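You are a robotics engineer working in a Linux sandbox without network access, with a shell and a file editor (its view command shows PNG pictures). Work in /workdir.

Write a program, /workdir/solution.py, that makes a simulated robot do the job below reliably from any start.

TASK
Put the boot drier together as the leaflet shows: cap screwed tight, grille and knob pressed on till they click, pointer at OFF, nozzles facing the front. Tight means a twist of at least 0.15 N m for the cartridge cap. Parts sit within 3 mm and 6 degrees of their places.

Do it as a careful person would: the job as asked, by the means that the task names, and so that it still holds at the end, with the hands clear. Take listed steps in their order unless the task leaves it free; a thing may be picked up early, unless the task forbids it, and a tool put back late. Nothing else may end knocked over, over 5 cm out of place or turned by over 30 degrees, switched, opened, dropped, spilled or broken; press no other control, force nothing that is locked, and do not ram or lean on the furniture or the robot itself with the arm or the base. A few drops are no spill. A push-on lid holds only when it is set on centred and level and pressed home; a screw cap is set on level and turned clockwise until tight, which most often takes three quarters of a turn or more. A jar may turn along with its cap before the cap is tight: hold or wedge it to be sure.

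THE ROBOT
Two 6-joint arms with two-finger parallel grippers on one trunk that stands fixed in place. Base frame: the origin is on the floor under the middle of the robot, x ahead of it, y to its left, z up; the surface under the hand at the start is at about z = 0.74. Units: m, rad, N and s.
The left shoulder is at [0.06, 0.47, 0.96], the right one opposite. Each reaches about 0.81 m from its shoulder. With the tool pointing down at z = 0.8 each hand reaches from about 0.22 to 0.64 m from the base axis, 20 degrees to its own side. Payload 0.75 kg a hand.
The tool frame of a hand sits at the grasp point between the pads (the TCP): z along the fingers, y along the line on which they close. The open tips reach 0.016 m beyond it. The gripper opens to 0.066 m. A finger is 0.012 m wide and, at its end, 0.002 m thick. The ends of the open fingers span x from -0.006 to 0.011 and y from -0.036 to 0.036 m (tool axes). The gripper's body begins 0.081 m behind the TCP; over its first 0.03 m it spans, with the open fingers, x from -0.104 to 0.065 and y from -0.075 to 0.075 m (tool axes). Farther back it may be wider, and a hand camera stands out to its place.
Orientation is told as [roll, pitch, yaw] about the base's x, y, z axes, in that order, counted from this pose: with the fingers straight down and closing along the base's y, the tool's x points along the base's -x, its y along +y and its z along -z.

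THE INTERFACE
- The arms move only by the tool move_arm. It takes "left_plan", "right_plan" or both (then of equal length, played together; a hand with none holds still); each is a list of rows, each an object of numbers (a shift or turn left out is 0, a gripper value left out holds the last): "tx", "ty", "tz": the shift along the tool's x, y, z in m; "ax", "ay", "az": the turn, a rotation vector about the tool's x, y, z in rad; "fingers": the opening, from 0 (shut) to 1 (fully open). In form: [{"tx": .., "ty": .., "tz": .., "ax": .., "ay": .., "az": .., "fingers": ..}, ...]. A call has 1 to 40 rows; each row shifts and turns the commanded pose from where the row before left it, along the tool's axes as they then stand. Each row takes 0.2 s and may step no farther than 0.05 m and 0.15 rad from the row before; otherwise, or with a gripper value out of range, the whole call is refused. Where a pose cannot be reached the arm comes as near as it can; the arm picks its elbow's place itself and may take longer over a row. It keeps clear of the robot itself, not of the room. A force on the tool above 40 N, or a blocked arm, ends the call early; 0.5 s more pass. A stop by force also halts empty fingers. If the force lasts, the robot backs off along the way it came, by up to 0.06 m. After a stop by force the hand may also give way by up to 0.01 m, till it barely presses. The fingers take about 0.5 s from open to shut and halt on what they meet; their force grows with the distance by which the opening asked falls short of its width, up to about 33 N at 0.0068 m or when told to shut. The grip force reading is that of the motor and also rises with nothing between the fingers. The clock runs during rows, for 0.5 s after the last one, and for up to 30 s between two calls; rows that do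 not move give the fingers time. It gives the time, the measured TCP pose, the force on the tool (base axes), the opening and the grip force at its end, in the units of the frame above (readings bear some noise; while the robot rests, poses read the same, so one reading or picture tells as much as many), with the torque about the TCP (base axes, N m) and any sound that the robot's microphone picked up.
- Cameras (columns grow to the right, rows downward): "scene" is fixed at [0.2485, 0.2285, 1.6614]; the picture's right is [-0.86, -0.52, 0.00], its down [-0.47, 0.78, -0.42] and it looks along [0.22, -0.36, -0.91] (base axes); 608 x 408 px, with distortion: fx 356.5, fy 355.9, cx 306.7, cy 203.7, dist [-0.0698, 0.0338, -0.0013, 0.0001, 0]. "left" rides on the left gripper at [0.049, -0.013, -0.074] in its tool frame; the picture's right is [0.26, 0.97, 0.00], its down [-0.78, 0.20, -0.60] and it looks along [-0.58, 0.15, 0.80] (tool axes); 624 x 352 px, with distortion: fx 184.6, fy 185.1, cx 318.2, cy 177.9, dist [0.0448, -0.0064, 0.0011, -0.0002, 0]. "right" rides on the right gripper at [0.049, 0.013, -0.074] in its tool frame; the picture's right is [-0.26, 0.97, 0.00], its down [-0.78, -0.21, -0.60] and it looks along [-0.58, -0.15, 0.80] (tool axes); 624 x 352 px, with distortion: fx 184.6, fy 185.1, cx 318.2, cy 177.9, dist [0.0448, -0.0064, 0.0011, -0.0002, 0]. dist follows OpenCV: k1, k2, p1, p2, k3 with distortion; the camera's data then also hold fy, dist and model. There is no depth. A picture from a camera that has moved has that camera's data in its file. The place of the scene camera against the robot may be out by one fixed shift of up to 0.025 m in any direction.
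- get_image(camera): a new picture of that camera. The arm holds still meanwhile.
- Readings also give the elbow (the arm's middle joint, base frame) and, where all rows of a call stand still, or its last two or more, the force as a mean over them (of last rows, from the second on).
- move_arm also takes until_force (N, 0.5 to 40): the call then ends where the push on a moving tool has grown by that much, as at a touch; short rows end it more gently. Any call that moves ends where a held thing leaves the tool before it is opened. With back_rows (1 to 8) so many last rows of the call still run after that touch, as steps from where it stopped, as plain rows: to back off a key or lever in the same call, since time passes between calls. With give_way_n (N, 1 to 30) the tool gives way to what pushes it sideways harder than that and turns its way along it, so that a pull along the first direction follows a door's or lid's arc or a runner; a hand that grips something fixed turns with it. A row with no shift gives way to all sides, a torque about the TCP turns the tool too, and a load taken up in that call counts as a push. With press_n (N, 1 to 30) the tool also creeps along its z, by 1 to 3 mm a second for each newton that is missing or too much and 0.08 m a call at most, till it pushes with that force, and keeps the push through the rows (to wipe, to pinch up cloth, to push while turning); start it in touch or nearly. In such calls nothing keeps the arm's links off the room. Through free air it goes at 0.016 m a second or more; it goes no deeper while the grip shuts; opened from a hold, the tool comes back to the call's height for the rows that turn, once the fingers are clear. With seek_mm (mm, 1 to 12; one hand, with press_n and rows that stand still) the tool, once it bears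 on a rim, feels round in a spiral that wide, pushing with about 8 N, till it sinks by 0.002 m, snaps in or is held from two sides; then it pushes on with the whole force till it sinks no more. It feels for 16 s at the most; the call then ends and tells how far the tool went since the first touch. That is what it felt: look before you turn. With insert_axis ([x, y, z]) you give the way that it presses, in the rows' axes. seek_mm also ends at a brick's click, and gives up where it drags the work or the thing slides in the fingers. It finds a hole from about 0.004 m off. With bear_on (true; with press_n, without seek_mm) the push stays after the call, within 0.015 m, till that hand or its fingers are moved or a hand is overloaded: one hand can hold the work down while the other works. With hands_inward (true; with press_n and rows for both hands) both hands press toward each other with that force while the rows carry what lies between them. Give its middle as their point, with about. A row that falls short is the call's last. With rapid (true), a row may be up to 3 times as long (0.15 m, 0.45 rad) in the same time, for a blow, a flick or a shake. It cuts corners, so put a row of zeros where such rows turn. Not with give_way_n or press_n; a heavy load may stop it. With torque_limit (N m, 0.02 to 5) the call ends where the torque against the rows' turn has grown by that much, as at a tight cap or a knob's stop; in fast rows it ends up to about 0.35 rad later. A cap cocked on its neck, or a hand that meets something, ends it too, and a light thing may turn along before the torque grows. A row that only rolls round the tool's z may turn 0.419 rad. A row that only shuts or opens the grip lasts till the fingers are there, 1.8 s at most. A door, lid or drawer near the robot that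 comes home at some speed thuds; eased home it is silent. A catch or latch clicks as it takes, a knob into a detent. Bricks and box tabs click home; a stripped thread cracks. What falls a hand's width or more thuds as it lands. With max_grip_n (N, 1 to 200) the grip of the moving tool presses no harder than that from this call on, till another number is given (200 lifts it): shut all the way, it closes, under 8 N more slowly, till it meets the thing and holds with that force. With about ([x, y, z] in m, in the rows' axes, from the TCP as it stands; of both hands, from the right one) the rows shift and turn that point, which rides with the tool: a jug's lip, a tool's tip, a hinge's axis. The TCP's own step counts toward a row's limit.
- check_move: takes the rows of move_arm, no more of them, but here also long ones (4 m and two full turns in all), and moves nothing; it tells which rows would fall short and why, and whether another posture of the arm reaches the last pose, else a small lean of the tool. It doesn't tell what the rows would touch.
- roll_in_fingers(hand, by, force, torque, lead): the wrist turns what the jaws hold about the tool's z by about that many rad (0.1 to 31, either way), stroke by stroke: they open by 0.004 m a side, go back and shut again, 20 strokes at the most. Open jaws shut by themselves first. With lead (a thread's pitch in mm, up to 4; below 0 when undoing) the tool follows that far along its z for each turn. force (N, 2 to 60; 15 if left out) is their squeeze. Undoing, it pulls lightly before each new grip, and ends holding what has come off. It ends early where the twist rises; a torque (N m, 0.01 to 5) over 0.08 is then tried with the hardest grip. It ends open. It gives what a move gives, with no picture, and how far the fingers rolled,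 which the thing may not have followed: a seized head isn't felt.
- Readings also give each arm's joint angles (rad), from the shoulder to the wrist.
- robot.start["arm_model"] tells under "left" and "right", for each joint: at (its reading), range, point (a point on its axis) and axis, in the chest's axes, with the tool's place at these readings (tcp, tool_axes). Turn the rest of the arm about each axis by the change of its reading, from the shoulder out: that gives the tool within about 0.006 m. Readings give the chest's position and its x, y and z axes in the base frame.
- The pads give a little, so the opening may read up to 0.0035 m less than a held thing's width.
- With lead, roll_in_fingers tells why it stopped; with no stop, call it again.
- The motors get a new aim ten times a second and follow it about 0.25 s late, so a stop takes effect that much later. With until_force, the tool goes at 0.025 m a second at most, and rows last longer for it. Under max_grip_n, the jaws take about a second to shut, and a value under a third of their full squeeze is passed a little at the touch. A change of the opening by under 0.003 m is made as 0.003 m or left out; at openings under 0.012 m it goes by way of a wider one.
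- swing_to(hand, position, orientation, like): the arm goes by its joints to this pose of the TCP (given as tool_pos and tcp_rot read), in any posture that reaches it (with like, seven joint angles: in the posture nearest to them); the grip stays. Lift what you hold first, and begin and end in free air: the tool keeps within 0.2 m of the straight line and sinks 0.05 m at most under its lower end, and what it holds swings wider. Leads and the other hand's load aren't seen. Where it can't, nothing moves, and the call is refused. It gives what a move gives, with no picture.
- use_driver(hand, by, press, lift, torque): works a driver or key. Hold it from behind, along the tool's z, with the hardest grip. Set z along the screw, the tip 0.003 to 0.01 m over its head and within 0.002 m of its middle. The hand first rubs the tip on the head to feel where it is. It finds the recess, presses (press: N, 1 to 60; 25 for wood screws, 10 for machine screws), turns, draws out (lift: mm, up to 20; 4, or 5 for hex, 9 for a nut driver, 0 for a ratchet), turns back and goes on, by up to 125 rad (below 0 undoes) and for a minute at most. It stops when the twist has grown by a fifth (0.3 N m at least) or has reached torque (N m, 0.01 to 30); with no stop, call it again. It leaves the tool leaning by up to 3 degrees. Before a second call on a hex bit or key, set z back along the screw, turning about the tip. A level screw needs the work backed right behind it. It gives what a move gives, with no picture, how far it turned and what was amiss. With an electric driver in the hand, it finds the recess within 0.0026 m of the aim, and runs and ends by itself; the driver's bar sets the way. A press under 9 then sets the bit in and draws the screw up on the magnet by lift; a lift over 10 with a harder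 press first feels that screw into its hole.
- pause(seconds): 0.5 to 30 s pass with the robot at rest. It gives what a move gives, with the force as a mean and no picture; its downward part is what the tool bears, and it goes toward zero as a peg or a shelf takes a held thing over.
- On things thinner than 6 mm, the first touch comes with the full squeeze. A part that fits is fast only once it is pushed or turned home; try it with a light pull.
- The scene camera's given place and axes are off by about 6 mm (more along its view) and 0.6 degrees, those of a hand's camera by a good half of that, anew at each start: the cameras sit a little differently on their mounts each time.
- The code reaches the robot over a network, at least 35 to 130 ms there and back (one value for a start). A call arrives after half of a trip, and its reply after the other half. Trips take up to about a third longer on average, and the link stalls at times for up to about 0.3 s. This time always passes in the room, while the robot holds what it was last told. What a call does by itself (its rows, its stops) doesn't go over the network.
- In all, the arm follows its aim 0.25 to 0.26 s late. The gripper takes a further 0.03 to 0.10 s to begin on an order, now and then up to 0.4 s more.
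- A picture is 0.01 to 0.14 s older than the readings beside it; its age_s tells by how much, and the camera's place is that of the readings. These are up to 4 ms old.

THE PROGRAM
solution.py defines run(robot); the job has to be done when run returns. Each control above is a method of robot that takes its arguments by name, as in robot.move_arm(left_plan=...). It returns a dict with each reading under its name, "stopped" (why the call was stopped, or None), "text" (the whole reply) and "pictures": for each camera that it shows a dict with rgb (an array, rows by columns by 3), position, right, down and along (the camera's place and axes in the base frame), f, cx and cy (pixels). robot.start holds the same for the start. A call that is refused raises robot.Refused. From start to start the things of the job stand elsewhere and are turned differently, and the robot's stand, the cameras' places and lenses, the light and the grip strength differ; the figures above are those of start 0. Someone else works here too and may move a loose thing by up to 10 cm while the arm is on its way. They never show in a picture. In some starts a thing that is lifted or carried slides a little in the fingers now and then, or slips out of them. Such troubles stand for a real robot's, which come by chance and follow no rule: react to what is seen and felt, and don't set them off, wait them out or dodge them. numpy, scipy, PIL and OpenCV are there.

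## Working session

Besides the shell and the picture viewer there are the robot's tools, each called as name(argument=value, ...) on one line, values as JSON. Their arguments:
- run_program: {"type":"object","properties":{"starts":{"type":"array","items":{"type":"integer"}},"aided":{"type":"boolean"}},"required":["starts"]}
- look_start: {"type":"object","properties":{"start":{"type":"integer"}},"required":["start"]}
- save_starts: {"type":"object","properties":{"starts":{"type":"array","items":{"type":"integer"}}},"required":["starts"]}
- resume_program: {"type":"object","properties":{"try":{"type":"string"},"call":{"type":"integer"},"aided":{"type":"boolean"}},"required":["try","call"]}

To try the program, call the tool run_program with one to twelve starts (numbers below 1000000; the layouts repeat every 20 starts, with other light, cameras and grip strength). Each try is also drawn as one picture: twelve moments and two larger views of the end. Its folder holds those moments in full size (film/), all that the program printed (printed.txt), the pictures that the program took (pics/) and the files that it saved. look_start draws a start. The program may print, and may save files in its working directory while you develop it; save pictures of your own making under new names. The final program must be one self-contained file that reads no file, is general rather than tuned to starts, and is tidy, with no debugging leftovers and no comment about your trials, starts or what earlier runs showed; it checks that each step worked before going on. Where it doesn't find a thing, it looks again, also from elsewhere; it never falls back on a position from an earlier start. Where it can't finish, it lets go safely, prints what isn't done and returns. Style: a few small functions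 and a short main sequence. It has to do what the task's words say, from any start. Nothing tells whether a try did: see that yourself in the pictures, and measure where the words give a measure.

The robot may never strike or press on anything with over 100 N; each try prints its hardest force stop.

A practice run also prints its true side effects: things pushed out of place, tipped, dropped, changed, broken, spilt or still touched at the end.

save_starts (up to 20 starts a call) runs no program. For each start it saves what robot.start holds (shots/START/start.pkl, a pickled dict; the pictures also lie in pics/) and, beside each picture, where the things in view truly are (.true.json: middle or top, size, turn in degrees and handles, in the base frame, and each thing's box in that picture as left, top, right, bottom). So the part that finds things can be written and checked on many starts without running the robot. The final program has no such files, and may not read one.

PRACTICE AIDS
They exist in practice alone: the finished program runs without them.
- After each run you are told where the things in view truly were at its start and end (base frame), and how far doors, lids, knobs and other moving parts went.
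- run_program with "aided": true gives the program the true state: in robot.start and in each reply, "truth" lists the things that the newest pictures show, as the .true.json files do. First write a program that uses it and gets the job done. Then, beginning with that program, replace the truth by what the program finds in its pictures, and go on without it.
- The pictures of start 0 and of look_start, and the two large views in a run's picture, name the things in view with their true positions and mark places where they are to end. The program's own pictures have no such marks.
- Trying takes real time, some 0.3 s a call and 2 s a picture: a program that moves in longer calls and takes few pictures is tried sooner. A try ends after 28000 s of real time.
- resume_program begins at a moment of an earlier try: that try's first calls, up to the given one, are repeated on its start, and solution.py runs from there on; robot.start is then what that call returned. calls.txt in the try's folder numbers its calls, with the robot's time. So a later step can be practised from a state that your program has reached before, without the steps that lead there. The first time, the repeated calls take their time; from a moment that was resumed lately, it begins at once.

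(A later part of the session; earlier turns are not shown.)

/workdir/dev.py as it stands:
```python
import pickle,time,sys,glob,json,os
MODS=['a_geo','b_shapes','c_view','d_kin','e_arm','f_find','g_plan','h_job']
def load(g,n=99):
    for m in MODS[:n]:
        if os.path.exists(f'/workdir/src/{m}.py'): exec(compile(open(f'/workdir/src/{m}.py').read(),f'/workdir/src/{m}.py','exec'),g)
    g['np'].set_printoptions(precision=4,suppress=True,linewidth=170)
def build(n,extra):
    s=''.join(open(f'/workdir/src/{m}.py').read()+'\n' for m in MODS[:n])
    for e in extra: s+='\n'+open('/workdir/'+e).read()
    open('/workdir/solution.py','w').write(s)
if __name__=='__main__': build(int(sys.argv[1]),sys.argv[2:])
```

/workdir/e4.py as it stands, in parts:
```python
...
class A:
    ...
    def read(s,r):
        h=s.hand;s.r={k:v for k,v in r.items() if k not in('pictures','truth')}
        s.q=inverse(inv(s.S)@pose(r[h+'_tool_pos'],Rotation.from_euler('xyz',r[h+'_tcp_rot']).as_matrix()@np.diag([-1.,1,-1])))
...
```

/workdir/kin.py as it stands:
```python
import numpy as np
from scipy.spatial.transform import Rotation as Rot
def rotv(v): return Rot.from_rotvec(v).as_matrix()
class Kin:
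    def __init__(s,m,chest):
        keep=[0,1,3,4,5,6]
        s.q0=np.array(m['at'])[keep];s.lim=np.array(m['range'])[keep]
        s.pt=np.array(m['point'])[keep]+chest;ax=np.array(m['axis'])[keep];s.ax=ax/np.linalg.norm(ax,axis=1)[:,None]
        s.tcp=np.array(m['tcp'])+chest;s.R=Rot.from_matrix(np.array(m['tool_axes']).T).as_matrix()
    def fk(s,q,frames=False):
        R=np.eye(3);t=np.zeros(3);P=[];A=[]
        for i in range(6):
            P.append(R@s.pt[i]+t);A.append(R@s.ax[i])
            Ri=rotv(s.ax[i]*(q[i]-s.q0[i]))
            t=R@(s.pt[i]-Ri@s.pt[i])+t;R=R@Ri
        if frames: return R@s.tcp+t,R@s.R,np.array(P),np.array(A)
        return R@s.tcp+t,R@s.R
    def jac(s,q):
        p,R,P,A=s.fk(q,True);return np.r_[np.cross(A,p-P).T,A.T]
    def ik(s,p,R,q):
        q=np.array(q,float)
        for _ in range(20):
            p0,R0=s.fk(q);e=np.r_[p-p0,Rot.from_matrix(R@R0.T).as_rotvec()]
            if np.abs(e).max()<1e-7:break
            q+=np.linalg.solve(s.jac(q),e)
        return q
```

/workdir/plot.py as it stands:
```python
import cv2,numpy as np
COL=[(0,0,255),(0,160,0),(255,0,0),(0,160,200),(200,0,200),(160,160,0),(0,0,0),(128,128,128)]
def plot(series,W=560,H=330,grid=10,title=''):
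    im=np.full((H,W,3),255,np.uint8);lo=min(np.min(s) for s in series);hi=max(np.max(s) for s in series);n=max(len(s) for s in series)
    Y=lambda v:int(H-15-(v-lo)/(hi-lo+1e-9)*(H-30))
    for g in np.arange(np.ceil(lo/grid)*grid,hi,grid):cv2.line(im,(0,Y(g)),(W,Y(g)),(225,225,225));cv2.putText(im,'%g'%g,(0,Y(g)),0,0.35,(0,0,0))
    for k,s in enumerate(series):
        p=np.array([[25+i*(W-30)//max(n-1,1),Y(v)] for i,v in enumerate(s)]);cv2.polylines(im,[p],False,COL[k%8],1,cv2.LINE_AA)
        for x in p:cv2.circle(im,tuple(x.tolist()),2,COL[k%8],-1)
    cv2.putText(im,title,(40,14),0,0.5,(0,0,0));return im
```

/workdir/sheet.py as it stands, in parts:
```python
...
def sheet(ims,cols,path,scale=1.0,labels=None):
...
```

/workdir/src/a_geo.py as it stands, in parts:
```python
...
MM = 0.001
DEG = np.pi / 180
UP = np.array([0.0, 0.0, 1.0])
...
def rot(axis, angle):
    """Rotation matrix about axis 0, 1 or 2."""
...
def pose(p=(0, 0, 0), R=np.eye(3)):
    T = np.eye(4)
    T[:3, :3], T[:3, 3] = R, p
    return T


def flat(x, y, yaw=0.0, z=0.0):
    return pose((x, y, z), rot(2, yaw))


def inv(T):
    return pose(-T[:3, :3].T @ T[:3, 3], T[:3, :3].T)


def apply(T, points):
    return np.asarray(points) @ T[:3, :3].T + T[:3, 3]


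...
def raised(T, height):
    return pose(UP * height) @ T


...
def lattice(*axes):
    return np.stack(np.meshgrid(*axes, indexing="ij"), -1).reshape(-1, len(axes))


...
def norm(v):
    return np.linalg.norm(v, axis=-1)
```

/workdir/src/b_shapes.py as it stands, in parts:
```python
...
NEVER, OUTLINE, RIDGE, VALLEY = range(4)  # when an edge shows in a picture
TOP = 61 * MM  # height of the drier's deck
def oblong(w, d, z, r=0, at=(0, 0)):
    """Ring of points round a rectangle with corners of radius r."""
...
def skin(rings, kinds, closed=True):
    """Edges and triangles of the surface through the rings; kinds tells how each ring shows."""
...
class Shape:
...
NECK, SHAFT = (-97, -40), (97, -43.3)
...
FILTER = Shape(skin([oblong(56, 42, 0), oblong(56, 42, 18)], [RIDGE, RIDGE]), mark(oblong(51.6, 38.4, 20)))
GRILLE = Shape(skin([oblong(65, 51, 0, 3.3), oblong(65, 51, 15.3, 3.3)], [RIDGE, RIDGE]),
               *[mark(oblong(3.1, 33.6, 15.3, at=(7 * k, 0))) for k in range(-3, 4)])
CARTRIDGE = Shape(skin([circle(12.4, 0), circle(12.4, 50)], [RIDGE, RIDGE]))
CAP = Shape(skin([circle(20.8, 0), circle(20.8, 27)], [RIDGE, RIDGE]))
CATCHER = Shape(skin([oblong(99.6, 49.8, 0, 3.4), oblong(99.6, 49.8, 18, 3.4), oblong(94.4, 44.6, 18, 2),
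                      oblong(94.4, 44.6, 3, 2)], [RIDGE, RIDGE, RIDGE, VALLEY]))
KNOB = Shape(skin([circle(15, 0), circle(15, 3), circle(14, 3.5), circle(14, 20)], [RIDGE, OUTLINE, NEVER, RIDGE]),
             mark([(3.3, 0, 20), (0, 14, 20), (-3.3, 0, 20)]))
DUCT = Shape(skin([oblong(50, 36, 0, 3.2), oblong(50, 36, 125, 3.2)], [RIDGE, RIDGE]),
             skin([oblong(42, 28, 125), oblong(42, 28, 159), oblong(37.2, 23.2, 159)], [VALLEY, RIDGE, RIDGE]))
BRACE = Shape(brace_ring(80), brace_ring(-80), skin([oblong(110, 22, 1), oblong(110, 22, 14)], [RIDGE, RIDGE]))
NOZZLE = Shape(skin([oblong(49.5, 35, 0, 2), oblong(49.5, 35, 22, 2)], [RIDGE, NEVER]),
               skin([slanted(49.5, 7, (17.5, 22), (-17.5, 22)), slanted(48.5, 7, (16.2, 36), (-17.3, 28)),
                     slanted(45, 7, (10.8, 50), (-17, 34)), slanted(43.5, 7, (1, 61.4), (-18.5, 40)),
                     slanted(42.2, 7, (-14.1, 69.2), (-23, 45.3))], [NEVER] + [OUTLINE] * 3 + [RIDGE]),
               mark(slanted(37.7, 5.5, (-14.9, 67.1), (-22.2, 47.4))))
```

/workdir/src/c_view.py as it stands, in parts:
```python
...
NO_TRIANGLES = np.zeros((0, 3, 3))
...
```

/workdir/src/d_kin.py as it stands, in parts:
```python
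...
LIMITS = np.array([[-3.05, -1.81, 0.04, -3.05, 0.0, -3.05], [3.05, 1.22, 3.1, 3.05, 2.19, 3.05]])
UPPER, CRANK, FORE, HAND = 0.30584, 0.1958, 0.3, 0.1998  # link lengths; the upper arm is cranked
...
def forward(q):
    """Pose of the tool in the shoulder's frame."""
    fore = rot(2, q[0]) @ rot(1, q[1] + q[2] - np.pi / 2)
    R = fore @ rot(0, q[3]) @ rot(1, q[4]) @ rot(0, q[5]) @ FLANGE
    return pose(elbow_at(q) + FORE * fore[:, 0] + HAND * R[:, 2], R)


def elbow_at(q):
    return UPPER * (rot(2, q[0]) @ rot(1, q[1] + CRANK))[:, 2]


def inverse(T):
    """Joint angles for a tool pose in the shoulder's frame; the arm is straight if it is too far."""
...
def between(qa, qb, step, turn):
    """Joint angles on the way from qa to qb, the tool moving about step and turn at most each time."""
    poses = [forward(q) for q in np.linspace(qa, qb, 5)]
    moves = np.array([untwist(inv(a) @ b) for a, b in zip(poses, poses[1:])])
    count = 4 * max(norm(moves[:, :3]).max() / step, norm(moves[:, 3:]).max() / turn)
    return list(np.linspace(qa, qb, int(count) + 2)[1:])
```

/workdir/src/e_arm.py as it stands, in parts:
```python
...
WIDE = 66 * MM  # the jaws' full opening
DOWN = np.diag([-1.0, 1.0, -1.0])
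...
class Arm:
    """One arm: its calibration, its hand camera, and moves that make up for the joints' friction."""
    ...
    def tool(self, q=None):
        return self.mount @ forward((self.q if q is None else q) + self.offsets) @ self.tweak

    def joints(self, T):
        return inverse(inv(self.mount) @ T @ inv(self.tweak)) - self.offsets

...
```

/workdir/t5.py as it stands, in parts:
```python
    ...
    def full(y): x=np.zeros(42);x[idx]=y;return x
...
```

run_program(starts=[20], aided=true)

```text
start 20: the program ran to its end; ended at 268 s after 166 calls; force stops 0; side effects: none; picture: runs/009_start20/film.png
truly, at the start (base frame, m): boot drier base middle [0.446, -0.02, 0.775], turned -89.0 degrees; pleated air filter middle [0.321, 0.188, 0.75], turned -82.0 degrees; scent cartridge middle [0.594, 0.187, 0.765], turned -43.0 degrees; drip catcher middle [0.43, -0.224, 0.749], turned -165.0 degrees; air duct middle [0.399, 0.251, 0.819], turned -130.0 degrees; shoe nozzle middle [0.507, 0.172, 0.774], turned -148.0 degrees; air duct middle [0.556, -0.335, 0.819], turned -178.0 degrees; shoe nozzle middle [0.519, -0.211, 0.774], turned -92.0 degrees; duct brace middle [0.587, -0.104, 0.747], turned -94.0 degrees; filter grille middle [0.418, 0.17, 0.747], turned -90.0 degrees; cartridge cap middle [0.577, 0.133, 0.753], turned -90.0 degrees; timer knob middle [0.338, -0.263, 0.75], turned -142.0 degrees; green lace strap middle [0.345, 0.337, 0.757], turned -90.0 degrees; white lace strap middle [0.385, 0.337, 0.757], turned -90.0 degrees; red lace strap middle [0.425, 0.337, 0.757], turned -90.0 degrees; red polish tin middle [0.335, -0.415, 0.748], turned -90.0 degrees
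truly, at the end (base frame, m): boot drier base middle [0.446, -0.02, 0.775], turned -89.0 degrees; pleated air filter middle [0.321, 0.188, 0.75], turned -82.0 degrees; scent cartridge middle [0.594, 0.187, 0.765], turned -43.0 degrees; drip catcher middle [0.43, -0.224, 0.749], turned -165.0 degrees; air duct middle [0.399, 0.251, 0.819], turned -130.0 degrees; shoe nozzle middle [0.507, 0.172, 0.774], turned -148.0 degrees; air duct middle [0.556, -0.335, 0.819], turned -178.0 degrees; shoe nozzle middle [0.519, -0.211, 0.774], turned -92.0 degrees; duct brace middle [0.587, -0.104, 0.747], turned -94.0 degrees; filter grille middle [0.418, 0.17, 0.747], turned -90.0 degrees; cartridge cap middle [0.577, 0.133, 0.753], turned -90.0 degrees; timer knob middle [0.338, -0.263, 0.75], turned -142.0 degrees; leaflet middle [0.729, -0.019, 0.88], turned -91.0 degrees; tongue of the washed left trainer middle [0.462, 0.452, 0.828], turned to -0.0 degrees (shut 0.0, open 50.0); green lace strap middle [0.345, 0.337, 0.757], turned -90.0 degrees; white lace strap middle [0.385, 0.337, 0.757], turned -90.0 degrees
truly, parts that move: tongue of the washed left trainer turns from 0 (shut) to 50 (open) degrees: -0 at the start, -0 to -0 on the way, -0 at the end
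```

```bash
cd /workdir && cat > t8.py <<'EOF'
from dev import *
load(globals(),5)
from plot import *;from sheet import *
np.set_printoptions(precision=1)
L=pickle.load(open('runs/009_start20/log.pkl','rb'))
for t in('1','2','4','10','4b','4s','4still'):
    N=[l for l in L if l[0]==t]
    if not N:continue
    e=np.array([l[3]-l[1] for l in N])*1000;c=np.array([(forward(l[3])-forward(l[1]))[:3,3] for l in N])*1000
    print(t,'mean',e.mean(0),'sd',e.std(0),'cart',c.mean(0),c.std(0))
print(np.array([l[2]-l[3] for l in L]).std(0)*1000)
ims=[]
for j in(3,2):
    N=[l for l in L if l[0]==j];q=N[0][1]
    ims.append(plot([[(l[3]-q)[i]*1000 for l in N] for i in range(6)]+[[(l[1]-q)[j]*1000 for l in N]],title=str(j)))
sheet(ims,2,'v/a.png')
EOF
python3 t8.py
```

```text
1 mean [-2.4  7.2 -1.8  5.3  5.9  4.2] sd [ 2.9  5.9 12.   1.7  8.3  3.9] cart [-0.  -0.9 -4.3] [1.1 1.3 1.6]
2 mean [-3.4  6.8 -2.3  4.9  5.2  2.4] sd [1.7 3.8 6.4 2.8 5.5 4. ] cart [ 0.6 -1.2 -3.8] [0.8 0.7 1.2]
4 mean [-2.5  6.3  0.6  2.4  3.7  5.5] sd [1.4 2.4 3.5 1.3 3.  2.6] cart [ 0.4 -1.3 -4.4] [0.5 0.6 0.9]
10 mean [-4.2  5.4  6.2  4.  -0.5  1.3] sd [1.6 2.6 3.8 1.9 3.5 2.9] cart [ 0.7 -1.9 -5.7] [0.7 0.5 1.1]
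4b mean [-3.6  6.4 16.1  1.7 -5.7  5.6] sd [1.4 2.3 4.3 1.8 2.1 2.9] cart [ 0.2 -2.5 -9.5] [0.7 0.5 0.8]
4s mean [-1.8  5.  10.6 -0.4 -6.3  0.8] sd [1.6 3.6 4.4 1.5 4.3 1.9] cart [ 0.3 -1.2 -6.5] [0.8 0.8 1.7]
4still mean [-3.9  7.1  4.9 -1.8 -1.5  6. ] sd [0.9 3.6 6.  1.7 4.1 2.4] cart [ 1.6 -2.1 -5.9] [0.5 0.7 1.3]
[0.7 1.  1.7 1.  1.4 1. ]
```

View /workdir/v/a.png

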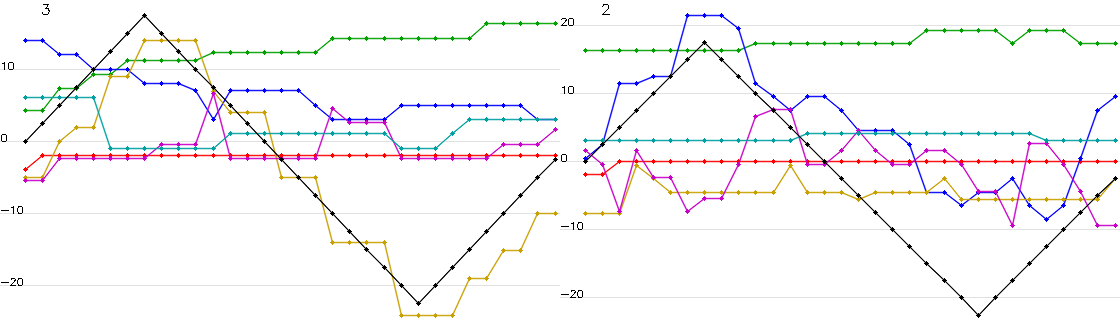

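```bash
cd /workdir && cat > truth.py <<'EOF'
import json,glob,numpy as np,pickle
NAMES={'boot drier base':'base','pleated air filter':'filter','scent cartridge':'cartridge','drip catcher':'catcher','air duct':'duct','shoe nozzle':'nozzle','duct brace':'brace','filter grille':'grille','cartridge cap':'cap','timer knob':'knob','leaflet':'leaflet'}
def things(k):
    out={}
    for f in glob.glob(f'/workdir/shots/{k}/pics/*.true.json'):
        for t in json.load(open(f))['things']:
            out[t['name'],tuple(t.get('centre',t.get('top',())))]=t
    return list(out.values())
if __name__=='__main__':
    R={}
    for k in range(20):
        T=things(k);b=[t for t in T if t['name']=='boot drier base'][0];a=np.radians(b['yaw']);c,s=np.cos(a),np.sin(a)
        print(k,len([t for t in T if t['name'] in NAMES]),end='; ')
        for t in T:
            d=np.subtract(t['centre'],b['centre']);R.setdefault(t['name'],[]).append([c*d[0]+s*d[1],-s*d[0]+c*d[1],t['centre'][2]-0.74,*t.get('size',[0,0,0]),-d[1],t['centre'][1]])
    print()
    for n,v in R.items():v=np.array(v);print('%-36s'%n[:36],len(v),'X',v[:,0].min().round(3),v[:,0].max().round(3),'Y',v[:,1].min().round(3),v[:,1].max().round(3),'z',v[:,2].max().round(3),v[0,3:6],'-dy',v[:,6].min().round(3),v[:,6].max().round(3))
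EOF
python3 truth.py; cat k3.py | head -30
```

```text
0 12; 1 12; 2 12; 3 12; 4 12; 5 12; 6 13; 7 12; 8 12; 9 12; 10 12; 11 12; 12 12; 13 13; 14 13; 15 12; 16 13; 17 12; 18 12; 19 12; 
boot drier base                      20 X 0.0 0.0 Y 0.0 0.0 z 0.035 [0.27  0.16  0.071] -dy -0.0 -0.0
pleated air filter                   20 X -0.291 -0.047 Y -0.174 0.139 z 0.01 [0.056 0.042 0.02 ] -dy -0.289 -0.047
scent cartridge                      19 X -0.309 0.026 Y -0.172 0.18 z 0.025 [0.025 0.025 0.05 ] -dy -0.309 0.024
drip catcher                         20 X 0.204 0.308 Y -0.097 0.082 z 0.009 [0.1   0.05  0.018] -dy 0.204 0.305
air duct                             40 X -0.295 0.317 Y -0.055 0.24 z 0.079 [0.05  0.036 0.159] -dy -0.292 0.315
shoe nozzle                          40 X -0.22 0.242 Y -0.056 0.124 z 0.034 [0.05  0.041 0.069] -dy -0.22 0.243
duct brace                           20 X -0.111 0.086 Y -0.159 0.14 z 0.007 [0.214 0.04  0.014] -dy -0.109 0.084
filter grille                        20 X -0.257 -0.189 Y -0.087 -0.017 z 0.007 [0.065 0.051 0.015] -dy -0.257 -0.187
cartridge cap                        20 X -0.288 -0.151 Y -0.035 0.134 z 0.013 [0.042 0.042 0.027] -dy -0.291 -0.153
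timer knob                           20 X 0.155 0.254 Y -0.162 -0.019 z 0.01 [0.032 0.03  0.02 ] -dy 0.154 0.257
red polish tin                       13 X 0.368 0.398 Y -0.154 -0.106 z 0.008 [0.049 0.049 0.017] -dy 0.37 0.398
suede brush                          16 X 0.369 0.397 Y -0.071 -0.023 z 0.009 [0.084 0.028 0.018] -dy 0.37 0.398
spare laces                          12 X 0.37 0.398 Y 0.006 0.054 z 0.008 [0.08  0.036 0.017] -dy 0.37 0.398
green lace strap                     9 X -0.394 -0.354 Y -0.133 -0.09 z 0.017 [0.063 0.009 0.024] -dy -0.388 -0.354
leaflet                              5 X -0.03 0.019 Y 0.221 0.275 z 0.14 [0.42  0.165 0.279] -dy -0.034 0.009
red lace strap                       4 X -0.389 -0.378 Y -0.053 -0.011 z 0.017 [0.056 0.009 0.024] -dy -0.388 -0.377
suede eraser                         7 X 0.371 0.397 Y 0.09 0.131 z 0.008 [0.056 0.03  0.017] -dy 0.374 0.397
white lace strap                     9 X -0.391 -0.355 Y -0.093 -0.05 z 0.017 [0.067 0.009 0.024] -dy -0.388 -0.356
blue lace strap                      4 X -0.387 -0.356 Y -0.013 0.03 z 0.017 [0.064 0.009 0.024] -dy -0.388 -0.357
yellow lace strap                    2 X -0.372 -0.354 Y 0.04 0.07 z 0.017 [0.061 0.009 0.024] -dy -0.372 -0.357
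from b1 import *
from kin import *
from lib0 import rpy2R
s=pickle.load(open('shots/0/start.pkl','rb'))
K={h:Kin(s['arm_model'][h],np.array(s['chest position'])) for h in('left','right')}
keep=[0,1,3,4,5,6];q0=None
L=pickle.load(open('runs/005_start0/log.pkl','rb'))
for i,l in enumerate([l for l in L if l['tag']=='step']):
    h=l['hand'];r=l['read'];q=np.array(r[h+'_joint angles'])[keep];qc=K[h].ik(*l['cmd'],q)
    q=K[h].ik(np.array(r[h+'_tool_pos']),rpy2R(r[h+'_tcp_rot']),q)
    if q0 is None:q0=qc
    if i<4 or i%2: print(i,((qc-q0)*1000).round(0),((q-q0)*1000).round(0),((l['cmd'][0]-[.44,-.05,.9])*1000).round(0),((np.array(r[h+'_tool_pos'])-[.44,-.05,.9])*1000).round(1))
F=[l for l in L if l['tag']=='fing']
print([(l['read'][l['hand']+'_opening'],l['read'][l['hand']+'_finger_force']) for l in F])
sheet([gam(F[i]['pic']['rgb'],0.5) for i in (0,2,5,6,8,11)],3,'v/a.png',1)
```

```bash
cd /workdir && sed -i "s/^MODS=.*/MODS=['a_geo','b_shapes','c_view','d_kin','e_arm','f_parts','g_plan','h_find','i_job']/" dev.py && cat > src/f_parts.py <<'EOF'

# ---------------------------------------------------------------- the parts and their places (mm)

ROUND = 24  # turns at which a round part is tried


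class Part:
    """A part: its looks, its place on the drier, how it can be held, and where it is now.

    place is x, y and the height of its foot; it meets its neighbour depth above that. It looks
    the same at so many turns. A grip is: the direction in which the jaws close (degrees from the
    part's y), the width there, the fingertips' height, and how far off centre they may be.
    """

    def __init__(self, name, shape, colour, size, place, depth, turns, grips):
        self.name, self.shape, self.colour, self.turns, self.grips = name, shape, colour, turns, grips
        self.size, self.place, self.depth = np.array(size) * MM, pose(np.array(place) * MM), depth * MM
        self.pose, self.fitted = None, False
        steps = [np.linspace(-s / 2, s / 2, int(s / 0.02) + 2) for s in self.size]
        self.corners = lattice(*steps) + UP * self.size[2] / 2


def all_round(width, height):
    return [(angle, width, height, 0) for angle in range(0, 180, 360 // ROUND)]


def parts_in_order():
    ducts = [Part("air duct", DUCT, "pale", (50, 36, 159), (x, 40.1, 32), 29, 2,
                  [(0, 28, 140, 0), (90, 42, 140, 0), (0, 36, 110, 0), (90, 50, 110, 0)]) for x in (-80, 80)]
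    nozzles = [Part("shoe nozzle", NOZZLE, "orange", (50, 44, 69), (x, 40.1, 171), 20, 1, [(90, 49.5, 12, 0)])
               for x in (-80, 80)]
    return [
        Part("filter", FILTER, "blue", (56, 42, 20), (0, 40.1, 51.5), 9.5, 2, [(0, 42, 12, 12), (90, 56, 12, 0)]),
        Part("grille", GRILLE, "pale", (65, 51, 15), (0, 40.1, 61), 10.5, 2, [(0, 51, 7, 15)]),
        Part("cartridge", CARTRIDGE, "green", (25, 25, 50), (*NECK, 35), 36, ROUND, all_round(25, 38)),
        Part("cap", CAP, "green", (42, 42, 27), (*NECK, 61), 24, ROUND, all_round(42, 12)),
        Part("drip catcher", CATCHER, "pale", (100, 50, 18), (0, -40, 55), 6, 2, [(0, 50, 11, 25)]),
        Part("knob", KNOB, "orange", (30, 30, 20), (*SHAFT, 61), 10, 1, all_round(28, 10)),
        *ducts,
        Part("brace", BRACE, "dark", (214, 40, 14), (0, 40.1, 157), 34, 2, [(0, 22, 7, 30)]),
        *nozzles]


def block(T, size, foot=(0, 0, 0)):
    """A box of that size, standing on the point foot of the frame T."""
    return inv(T @ pose(np.add(foot, UP * size[2] / 2))), np.divide(size, 2)


class Scene:
    """Where everything is believed to be."""

    def __init__(self):
        self.drier, self.leaflet, self.parts = np.eye(4), None, parts_in_order()

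    def others(self, *without):
        return [part for part in self.parts if part.pose is not None and part not in without]

    def blocks(self, *without):
        """Boxes to keep clear of. Beside the work area, unknown things are allowed for."""
        here = np.eye(4)
        boxes = [block(here, (3, 3, 1), (0, 0, -1)),
                 block(here, (2, 3, 0.03), (-1.33, 0, 0)), block(here, (2, 3, 0.13), (-1.40, 0, 0)),
                 block(here, (2, 3, 0.025), (1.35, 0, 0)), block(here, (3, 1, 0.5), (0, 0.86, 0)),
                 block(self.drier, (0.27, 0.16, TOP)),
                 block(self.drier, (0.028, 0.028, 0.071), np.r_[NECK, 0] * MM),
                 block(self.drier, (0.006, 0.006, 0.071), np.r_[SHAFT, 0] * MM),
                 block(self.leaflet @ pose(R=rot(0, -20 * DEG)), (0.42, 0.1, 0.297), (0, 0.05, 0))]
        boxes += [block(part.pose, part.size) for part in self.others(*without)]
        return tuple(map(np.array, zip(*boxes)))

    def screens(self, *without, drier=True):
        """Triangles that may hide things from a camera."""
        return np.concatenate([apply(self.drier, DECK) if drier else NO_TRIANGLES] + [
            apply(part.pose, part.shape.triangles) for part in self.others(*without)])


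DECK = Shape(skin([oblong(268, 158, 0, 12), oblong(268, 158, 60, 12)], [RIDGE] * 2)).triangles
EOF
cat > src/g_plan.py <<'EOF'

# ---------------------------------------------------------------- planning

TIP = np.array([2.0, 0, 13]) * MM  # where the fingers pinch, in the tool frame
LEANS = np.array([0, 10, -10, 18, -18, 26, -26, 34, -34, 42, 50]) * DEG  # positive: the camera's side is low
REACH = 0.592  # of the wrist from the shoulder
STANDOFF = 70 * MM
BODY = np.array([(-6, y, -92, 25) for y in range(-63, 64, 18)] + [(-3, 0, z, 36) for z in (-125, -160, -195)]
                + [(x, y, z, r) for x, z, r in ((-81, -117, 32), (-45, -120, 20), (54, -84, 19), (28, -92, 14))
                   for y in (-10, 10)]) * MM  # spheres round the hand: x, y, z, radius
FINGER = np.array([(2, 1, 13, 4), (1, 2, 5, 7), (-5, 5, -8, 8), (6, 5, -8, 8), (-10, 9, -25, 11), (8, 9, -25, 11),
                   (-16, 13, -45, 13), (10, 13, -45, 13), (-18, 16, -65, 15), (5, 16, -65, 15)]) * MM


def spheres(arm, q, opening, load=np.zeros((0, 3))):
    """Spheres round the forearm, the hand and the points load that it carries."""
    T, finger = arm.tool(q), FINGER + [0, opening / 2, 0, 0]
    hand = np.concatenate([BODY, finger, finger * [1, -1, 1, 1], np.c_[load, np.zeros(len(load))]])
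    forearm = np.linspace(apply(T, -UP * HAND), apply(arm.mount, elbow_at(q)), 7)
    return np.r_[apply(T, hand[:, :3]), forearm], np.r_[hand[:, 3], np.full(7, 0.038)]


def gaps(centres, radii, blocks):
    """Each sphere's distance to the nearest of the boxes."""
    frames, halves = blocks
    beyond = np.abs(centres @ frames[:, :3, :3].transpose(0, 2, 1) + frames[:, None, :3, 3]) - halves[:, None]
    return (norm(np.maximum(beyond, 0)) + np.minimum(beyond.max(-1), 0)).min(0) - radii


def strain(q):
    """How awkward a posture is."""
    if q[2] < 0.6 or q[4] < 0.35 or abs(q[3]) > 1.4 or (q < LIMITS[0] + 0.08).any() or (q > LIMITS[1] - 0.08).any():
        return np.inf
    return 0.6 * max(0.0, (0.95 - q[2]) / 0.35) ** 2 + max(0.0, 0.8 - q[4]) + 0.3 * max(0.0, abs(q[5]) - 2)


def backed(T, distance=STANDOFF):
    return T @ pose(-UP * distance)


class Grip:
    """A way to hold a part: the tool's pose in the part's frame."""

    def __init__(self, angle, width, height, aside, lean):
        self.angle, self.width, self.height, self.aside, self.lean = angle, width, height, aside, lean
        self.open = min(width + 16 * MM, WIDE)
        self.pose = flat(0, 0, angle * DEG) @ pose((aside, 0, height), rot(1, -lean) @ DOWN) @ pose(-TIP)
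        self.cost = (lean / 0.55) ** 2 + (aside / 0.03) ** 2 + (width > 0.055)


def grips_for(part):
    return [Grip(angle + flip, width * MM, height * MM, aside * MM, lean)
            for angle, width, height, most in part.grips for flip in (0, 180)
            for aside in {0, most, -most} for lean in LEANS
            if clears_itself(part, Grip(angle, width * MM, height * MM, aside * MM, lean))]


def clears_itself(part, grip):
    itself = tuple(np.array([x]) for x in block(np.eye(4), part.size))
    return gaps(apply(grip.pose, BODY[:, :3]), BODY[:, 3], itself).min() > 0


class Rater:
    """Rates tool poses at which a part is to be taken or left."""

    def __init__(self, blocks):
        self.blocks, self.known = blocks, {}

    def __call__(self, arm, T, opening, rise):
        key = arm.hand, opening, rise, np.rint(T * 1e5).astype(int).tobytes()
        if key not in self.known:
            self.known[key] = self.rate(arm, T, opening, rise)
        return self.known[key]

    def rate(self, arm, T, opening, rise):
        postures = [arm.joints(P) for P in (T, raised(T, rise), backed(T, STANDOFF / 2), backed(T))]
        cost = max(map(strain, postures))
        if cost == np.inf:
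            return cost
        room = np.min([gaps(*spheres(arm, q, opening), self.blocks) for q in postures], 0)
        body = min(room[:len(BODY)].min(), room[-7:].min())
        return cost + 1.5 * max(0.0, 1 - body / 0.025) ** 2 if room.min() > 0 else np.inf


def turned(T, part):
    return [T @ flat(0, 0, 2 * np.pi * k / part.turns) for k in range(part.turns)]


def placings(arms, part, goal, rate):
    """Ways to bring the part to its goal: (cost, arm, grip, the part's pose there), best first."""
    ways = []
    for arm, grip in itertools.product(arms, grips_for(part)):
        costs = [(rate(arm, T @ grip.pose, grip.width + 8 * MM, part.depth + 15 * MM), T) for T in turned(goal, part)]
        cost, T = min(costs, key=lambda pair: pair[0])
        ways.append((cost + grip.cost, arm, grip, T))
    return sorted((way for way in ways if way[0] < np.inf), key=lambda way: way[0])


def carries(ways, start, rate):
    """Those of the ways that can begin with the part at start, with the cost of that added."""
    rated = [(cost + rate(arm, start @ grip.pose, grip.open, 25 * MM), arm, grip, T) for cost, arm, grip, T in ways]
    return sorted((way for way in rated if way[0] < np.inf), key=lambda way: way[0])


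def lifted(q, rise):
    """The posture with the hand higher, drawn in as far as the arm's reach needs."""
    T = forward(q)
    wrist = T[:3, 3] - HAND * T[:3, 2]
    z = min(wrist[2] + rise, 0.45)
    share = min(1.0, np.sqrt((REACH - 0.01) ** 2 - z ** 2) / norm(wrist[:2]))
    return inverse(pose(np.r_[wrist[:2] * share, z] - wrist) @ T) if rise else q


def route(arm, start, end, blocks, opening, load=np.zeros((0, 3))):
    """A path between two postures that keeps clear of the boxes, or None."""
    def room(q):
        return gaps(*spheres(arm, q, opening, load), blocks).min()

    def clear(qa, qb):
        for q in between(qa, qb, 15 * MM, 0.1):
            here = arm.tool(q)
            needed = min(22 * MM, *(gap + 0.2 * norm(apply(here, BODY[:, :3]) - at).max() for gap, at in ends))
            if q[4] < 0.2 or room(q) < needed:
                return False
        return True

    ends = [(min(room(q) * 0.6, room(q)) - 2 * MM, apply(arm.tool(q), BODY[:, :3])) for q in (start, end)]
    ups, downs = [], []
    for vias, q in ((ups, start), (downs, end)):
        for rise in (0, 0.03, 0.06, 0.1, 0.15, 0.2, 0.25, 0.3):
            if not clear(q, lifted(q, rise)):
                break
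            vias.append((rise, lifted(q, rise)))
    pairs = sorted(itertools.product(ups, downs), key=lambda pair: pair[0][0] + pair[1][0])
    for (_, up), (_, down) in pairs:
        if clear(up, down):
            return [up, down, end]
    for (_, up), (_, down) in pairs[::-1][:8]:
        middle = (up + down) / 2 * [1, 0, 0, 0, 0, 1] + [0, -0.4, 1.6, 0, 1.9, 0]
        if clear(up, middle) and clear(middle, down):
            return [up, middle, down, end]
EOF
cat > t9.py <<'EOF'
from dev import *
load(globals(),7)
import truth
class FR:
    def __init__(s,k):s.start=pickle.load(open(f'shots/{k}/start.pkl','rb'))
Arm.locate_eye=lambda s,p:None
KEY={'filter':'pleated air filter','grille':'filter grille','cartridge':'scent cartridge','cap':'cartridge cap','drip catcher':'drip catcher','knob':'timer knob','air duct':'air duct','brace':'duct brace','shoe nozzle':'shoe nozzle'}
def setup(k):
    r=FR(k);arms=[Arm(r,h) for h in('left','right')];T=truth.things(k);b=[t for t in T if t['name']=='boot drier base'][0]
    B=flat(*b['centre'][:2],b['yaw']*DEG)
    for a in arms:a.mount=inv(B)@a.mount
    P=lambda t,y=0:inv(B)@flat(*t['centre'][:2],(t['yaw']+y)*DEG)
    sc=Scene();lf=[t for t in T if t['name']=='leaflet']
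    used=[]
    for p in sc.parts:
        c=sorted([t for t in T if t['name']==KEY[p.name] and t not in used],key=lambda t:-t['centre'][1])
        if c:p.pose=P(c[0],17 if p.name=='knob' else 0);used.append(c[0])
    sc.leaflet=P(lf[0])@flat(0,-0.0825) if lf else flat(0,max([0.14]+[p.pose[1,3]+0.045 for p in sc.others() if abs(p.pose[0,3])<0.22]))
    return arms,sc
if __name__=='__main__':
  for k in range(20):
    arms,sc=setup(k);s='%2d '%k;t=time.time()
    for p in sc.parts:
        if p.pose is None:s+='   ---      ';p.pose=p.place;continue
        rate=Rater(sc.blocks(p));W=placings(arms,p,p.place,rate);C=carries(W,p.pose,rate)
        if C:
            c,a,g,T=C[0];ld=apply(inv(g.pose),p.corners)
            rt=route(a,a.joints(raised(p.pose@g.pose,0.025)),a.joints(raised(T@g.pose,p.depth+0.015)),rate.blocks,g.width,ld)
            s+='%s%+3d%s%s %3.1f%s| '%(a.hand[0],round(g.lean/DEG),'*' if g.aside else ' ','x' if g.angle%180==90 and p.turns==2 else ' ',c,' ' if rt else '!')
        else:s+='NONE(%3d)  | '%len(W)
        p.pose=p.place
    print(s,'%.1f'%(time.time()-t))
EOF
echo "   filter       grille       cartridge    cap          catcher      knob         ductL        ductR        brace        nozL         nozR"; python3 t9.py
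```

```text
   filter       grille       cartridge    cap          catcher      knob         ductL        ductR        brace        nozL         nozR
 0 NONE(  0)  | NONE( 88)  | l+10   0.1 | l-10   0.5 | r +0   0.2 | r-10   0.1 | l+18   0.4 | r+10 x 0.1 | r+34   3.0!| NONE(  0)  | NONE(  0)  |  3.0
 1 NONE(  0)  | NONE(106)  |    ---      l +0   0.2 | r+10   0.2 | r-10   0.1 | l +0   0.0 | r+10   0.1 | l-10   1.6 | NONE(  0)  | NONE(  0)  |  2.8
 2 NONE(  0)  | l+10   0.4 | l-10   0.1 | l +0   0.1!| r +0*  0.8 | r-10   0.3 | l+10   0.1 | r +0   0.0 | r+10   0.5 | NONE(  0)  | NONE(  0)  |  3.7
 3 NONE(  0)  | l+18*  2.4 | l-10   0.1 | l-10   0.1 | r-10*  1.0 | r-10   0.1 | l-34 x 1.2 | r+26   0.8!| r+26   2.1 | NONE(  0)  | NONE(  0)  |  3.3
 4 NONE(  0)  | l+10   0.4 | l-10   0.1 | l+10   0.3 | r+10   0.1 | r-10   0.1 | l+10   0.1 | r+10   0.1 | l-18   1.1 | NONE(  0)  | NONE(  0)  |  3.5
 5 NONE(  0)  | l+18*  1.1 | l-10   0.1 | l +0   0.0 | r +0   0.2 | r-10   0.1 | l+18 x 0.4 | r+18   0.3 | l-18   1.7 | NONE(  0)  | NONE(  0)  |  3.4
 6 NONE(  0)  | NONE(116)  | l+10   0.1 | l-18   0.4 | r-10   0.5 | r +0   0.1 | l +0   0.0 | r+10   0.1 | l+10   0.3 | NONE(  0)  | NONE(  0)  |  3.5
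 7 NONE(  0)  | NONE( 60)  | l+10   0.2 | l+10   0.1 | r +0   0.1 | r-10   0.1 | l+34 x 1.8 | r+10 x 0.1 | r-18   0.8 | NONE(  0)  | NONE(  0)  |  2.9
 8 NONE(  0)  | l-10   0.6 | l +0   0.0 | l +0   0.0 | r +0   0.2!| r-10   0.2 | r+26   0.7 | r +0   0.0 | r-10   0.2 | NONE(  0)  | NONE(  0)  |  3.6
 9 NONE(  0)  | l-10   0.4 | l+10   0.2 | l +0   0.0!| r+26   1.0 | r-10   0.1 | l-34   1.8!| r-34 x 1.3 | l+18   1.4 | NONE(  0)  | NONE(  0)  |  2.9
10 NONE(  0)  | l +0   0.2 | l+10   0.2 | l-10   0.1 | r-10   0.5 | r +0   0.1 | l +0 x 0.0 | r+18 x 0.4 | l +0   0.1 | NONE(  0)  | NONE(  0)  |  3.6
11 NONE(  0)  | l +0   0.9 | l +0   0.0 | l +0   0.1 | r+18   0.5 | r +0   0.0 | l +0   0.0 | r+50 x 3.0 | l+10   0.6 | NONE(  0)  | NONE(  0)  |  3.9
12 NONE(  0)  | l +0   0.3 | l-10   0.1 | l +0   0.1 | r-10   0.3 | r-10   0.1 | l +0   0.0 | r+10   0.1 | l +0   0.2 | NONE(  0)  | NONE(  0)  |  3.6
13 NONE(  0)  | l+26   1.2 | l+18   0.3 | l +0   0.0 | r +0   0.3 | r-10   0.1 | l+26   0.7 | r+18 x 0.3 | r+18   1.1 | NONE(  0)  | NONE(  0)  |  3.1
14 NONE(  0)  | NONE(110)  | l +0   0.0 | l +0   0.1 | r +0   0.1 | r-10   0.2 | l+18 x 0.4 | r +0   0.0 | r-10   0.3 | NONE(  0)  | NONE(  0)  |  3.5
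15 NONE(  0)  | NONE( 64)  | l+10   0.1 | l-10   0.1 | r +0   0.0 | r-10   0.1 | l-26   0.9 | r+18 x 0.3 | r+18   1.3 | NONE(  0)  | NONE(  0)  |  3.2
16 NONE(  0)  | l-10   0.5 | l-10   0.1 | l +0   0.0 | r-10   0.1 | r-10   0.2 | l +0 x 0.1 | r+18   0.3 | r+10   0.3 | NONE(  0)  | NONE(  0)  |  3.8
17 NONE(  0)  | l+34   1.6 | l+18   0.6!| l-10   0.1 | r +0*  1.0 | r +0   0.0 | l+34   1.2 | r+10 x 0.1 | r+26   1.6 | NONE(  0)  | NONE(  0)  |  3.2
18 NONE(  0)  | l+10   0.3 | r+26   0.9 | l +0   0.0 | r-10   0.3 | r-10   0.3 | l-18 x 0.5 | r+10   0.1 | l+18   1.0 | NONE(  0)  | NONE(  0)  |  3.6
19 NONE(  0)  | l+34*  1.7 | NONE(360)  | l +0   0.0 | r-10   0.3 | r-10   0.1 | l+26   0.7 | r+18   0.5 | NONE(  2)  | NONE(  0)  | NONE(  0)  |  2.7
```

```bash
cd /workdir && python3 - <<'EOF'
import re
s=open('src/g_plan.py').read()
s=s.replace("""FINGER = np.array([(2, 1, 13, 4), (1, 2, 5, 7), (-5, 5, -8, 8), (6, 5, -8, 8), (-10, 9, -25, 11), (8, 9, -25, 11),
                   (-16, 13, -45, 13), (10, 13, -45, 13), (-18, 16, -65, 15), (5, 16, -65, 15)]) * MM""",
"""FINGER = np.array([(2, 2, 13, 4), (1, 4, 5, 7), (-4, 6, -8, 8), (5, 6, -8, 8), (-9, 10, -25, 11), (7, 10, -25, 11),
                   (-15, 14, -45, 13), (9, 14, -45, 13), (-17, 17, -65, 15), (5, 17, -65, 15)]) * MM""")
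open('src/g_plan.py','w').write(s)
s=open('src/f_parts.py').read()
s=s.replace("[(0, 42, 12, 12), (90, 56, 12, 0)]","[(0, 42, 14, 12), (90, 56, 14, 0)]")
open('src/f_parts.py','w').write(s)
EOF
cat > t10.py <<'EOF'
from t9 import *
k,i=int(sys.argv[1]),int(sys.argv[2])
arms,sc=setup(k)
for p in sc.parts[:i]:p.pose=p.place
p=sc.parts[i];rate=Rater(sc.blocks(p));W=placings(arms,p,p.place,rate)
names=['table','l1','l2','r1','wall','drier','neck','shaft','leaflet']+[o.name for o in sc.others(p)]
for c,a,g,T in W:
    if g.aside:continue
    P=p.pose@g.pose;qs=[a.joints(x) for x in(P,backed(P))];out=''
    for q in qs:
        ce,r=spheres(a,q,g.open);G=np.array([gaps(ce,r,(rate.blocks[0][j:j+1],rate.blocks[1][j:j+1])) for j in range(len(names))]);j,m=np.unravel_index(G.argmin(),G.shape)
        out+=' | strain %.1f %s sph %d gap %.0f'%(strain(q),names[j],m,G.min()*1000)
    if strain(qs[0])<9:print('%.1f'%c,a.hand,g.angle,round(g.lean/DEG),out)
EOF
python3 t10.py 0 1 | head -24; python3 t10.py 6 1 | head -24
```

```text
0.9 left 0 -26  | strain 0.0 drier sph 27 gap -7 | strain 0.0 drier sph 20 gap 18
0.9 left 180 -26  | strain 0.2 air duct sph 9 gap -35 | strain 0.1 air duct sph 4 gap -23
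0.9 left 0 26  | strain 0.2 air duct sph 15 gap -32 | strain 0.1 air duct sph 17 gap -19
0.9 left 180 26  | strain 0.2 neck sph 16 gap -19 | strain 0.1 drier sph 30 gap 20
1.2 left 0 34  | strain 0.2 air duct sph 9 gap -40 | strain 0.1 air duct sph 2 gap -27
1.2 left 180 34  | strain 0.2 neck sph 16 gap -29 | strain 0.3 drier sph 30 gap 9
1.2 left 0 -34  | strain 0.0 drier sph 11 gap -25 | strain 0.2 drier sph 20 gap 7
1.2 left 180 -34  | strain 0.2 air duct sph 8 gap -40 | strain 0.1 air duct sph 4 gap -26
1.8 left 0 42  | strain 0.2 air duct sph 8 gap -43 | strain 0.1 air duct sph 3 gap -20
1.8 left 180 42  | strain 0.2 drier sph 15 gap -36 | strain inf drier sph 30 gap -1
0.1 left 0 10  | strain 0.1 air duct sph 0 gap -11 | strain 0.1 air duct sph 37 gap 1
0.1 left 180 10  | strain 0.3 air duct sph 7 gap -26 | strain 0.1 air duct sph 27 gap -5
0.2 left 0 0  | strain 0.2 air duct sph 0 gap -27 | strain 0.1 air duct sph 0 gap -2
0.2 left 180 0  | strain 0.2 air duct sph 7 gap -13 | strain 0.0 air duct sph 28 gap -5
0.2 left 0 -10  | strain 0.3 air duct sph 0 gap -21 | strain 0.1 air duct sph 0 gap -4
0.2 left 180 -10  | strain 0.0 drier sph 36 gap -2 | strain 0.0 air duct sph 26 gap 12
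0.3 left 0 18  | strain 0.2 drier sph 26 gap -2 | strain 0.2 air duct sph 35 gap 19
0.3 left 180 18  | strain 0.4 air duct sph 7 gap -21 | strain 0.2 air duct sph 7 gap -5
0.4 left 0 -18  | strain 0.4 air duct sph 0 gap -16 | strain 0.2 air duct sph 0 gap 2
0.4 left 180 -18  | strain 0.0 drier sph 36 gap -2 | strain 0.0 drier sph 30 gap 22
0.7 left 0 26  | strain 0.2 drier sph 26 gap -2 | strain 0.2 drier sph 20 gap 20
0.7 left 180 26  | strain 0.3 air duct sph 7 gap -17 | strain 0.2 air duct sph 7 gap 7
0.8 left 0 -26  | strain 0.3 air duct sph 0 gap -9 | strain 0.2 air duct sph 36 gap 14
0.8 left 180 -26  | strain 0.0 shoe nozzle sph 11 gap -14 | strain 0.0 drier sph 30 gap 19
1.3 left 0 34  | strain 0.2 drier sph 28 gap -2 | strain 0.2 drier sph 20 gap 17
1.3 left 180 34  | strain 0.4 air duct sph 7 gap -10 | strain 0.2 drier sph 30 gap 14
1.3 left 0 -34  | strain 0.2 drier sph 25 gap -6 | strain 0.1 drier sph 20 gap 13
1.3 left 180 -34  | strain 0.0 shoe nozzle sph 11 gap -33 | strain 0.0 drier sph 30 gap 17
2.0 left 0 42  | strain 0.2 shoe nozzle sph 16 gap -7 | strain 0.2 shoe nozzle sph 16 gap 8
```

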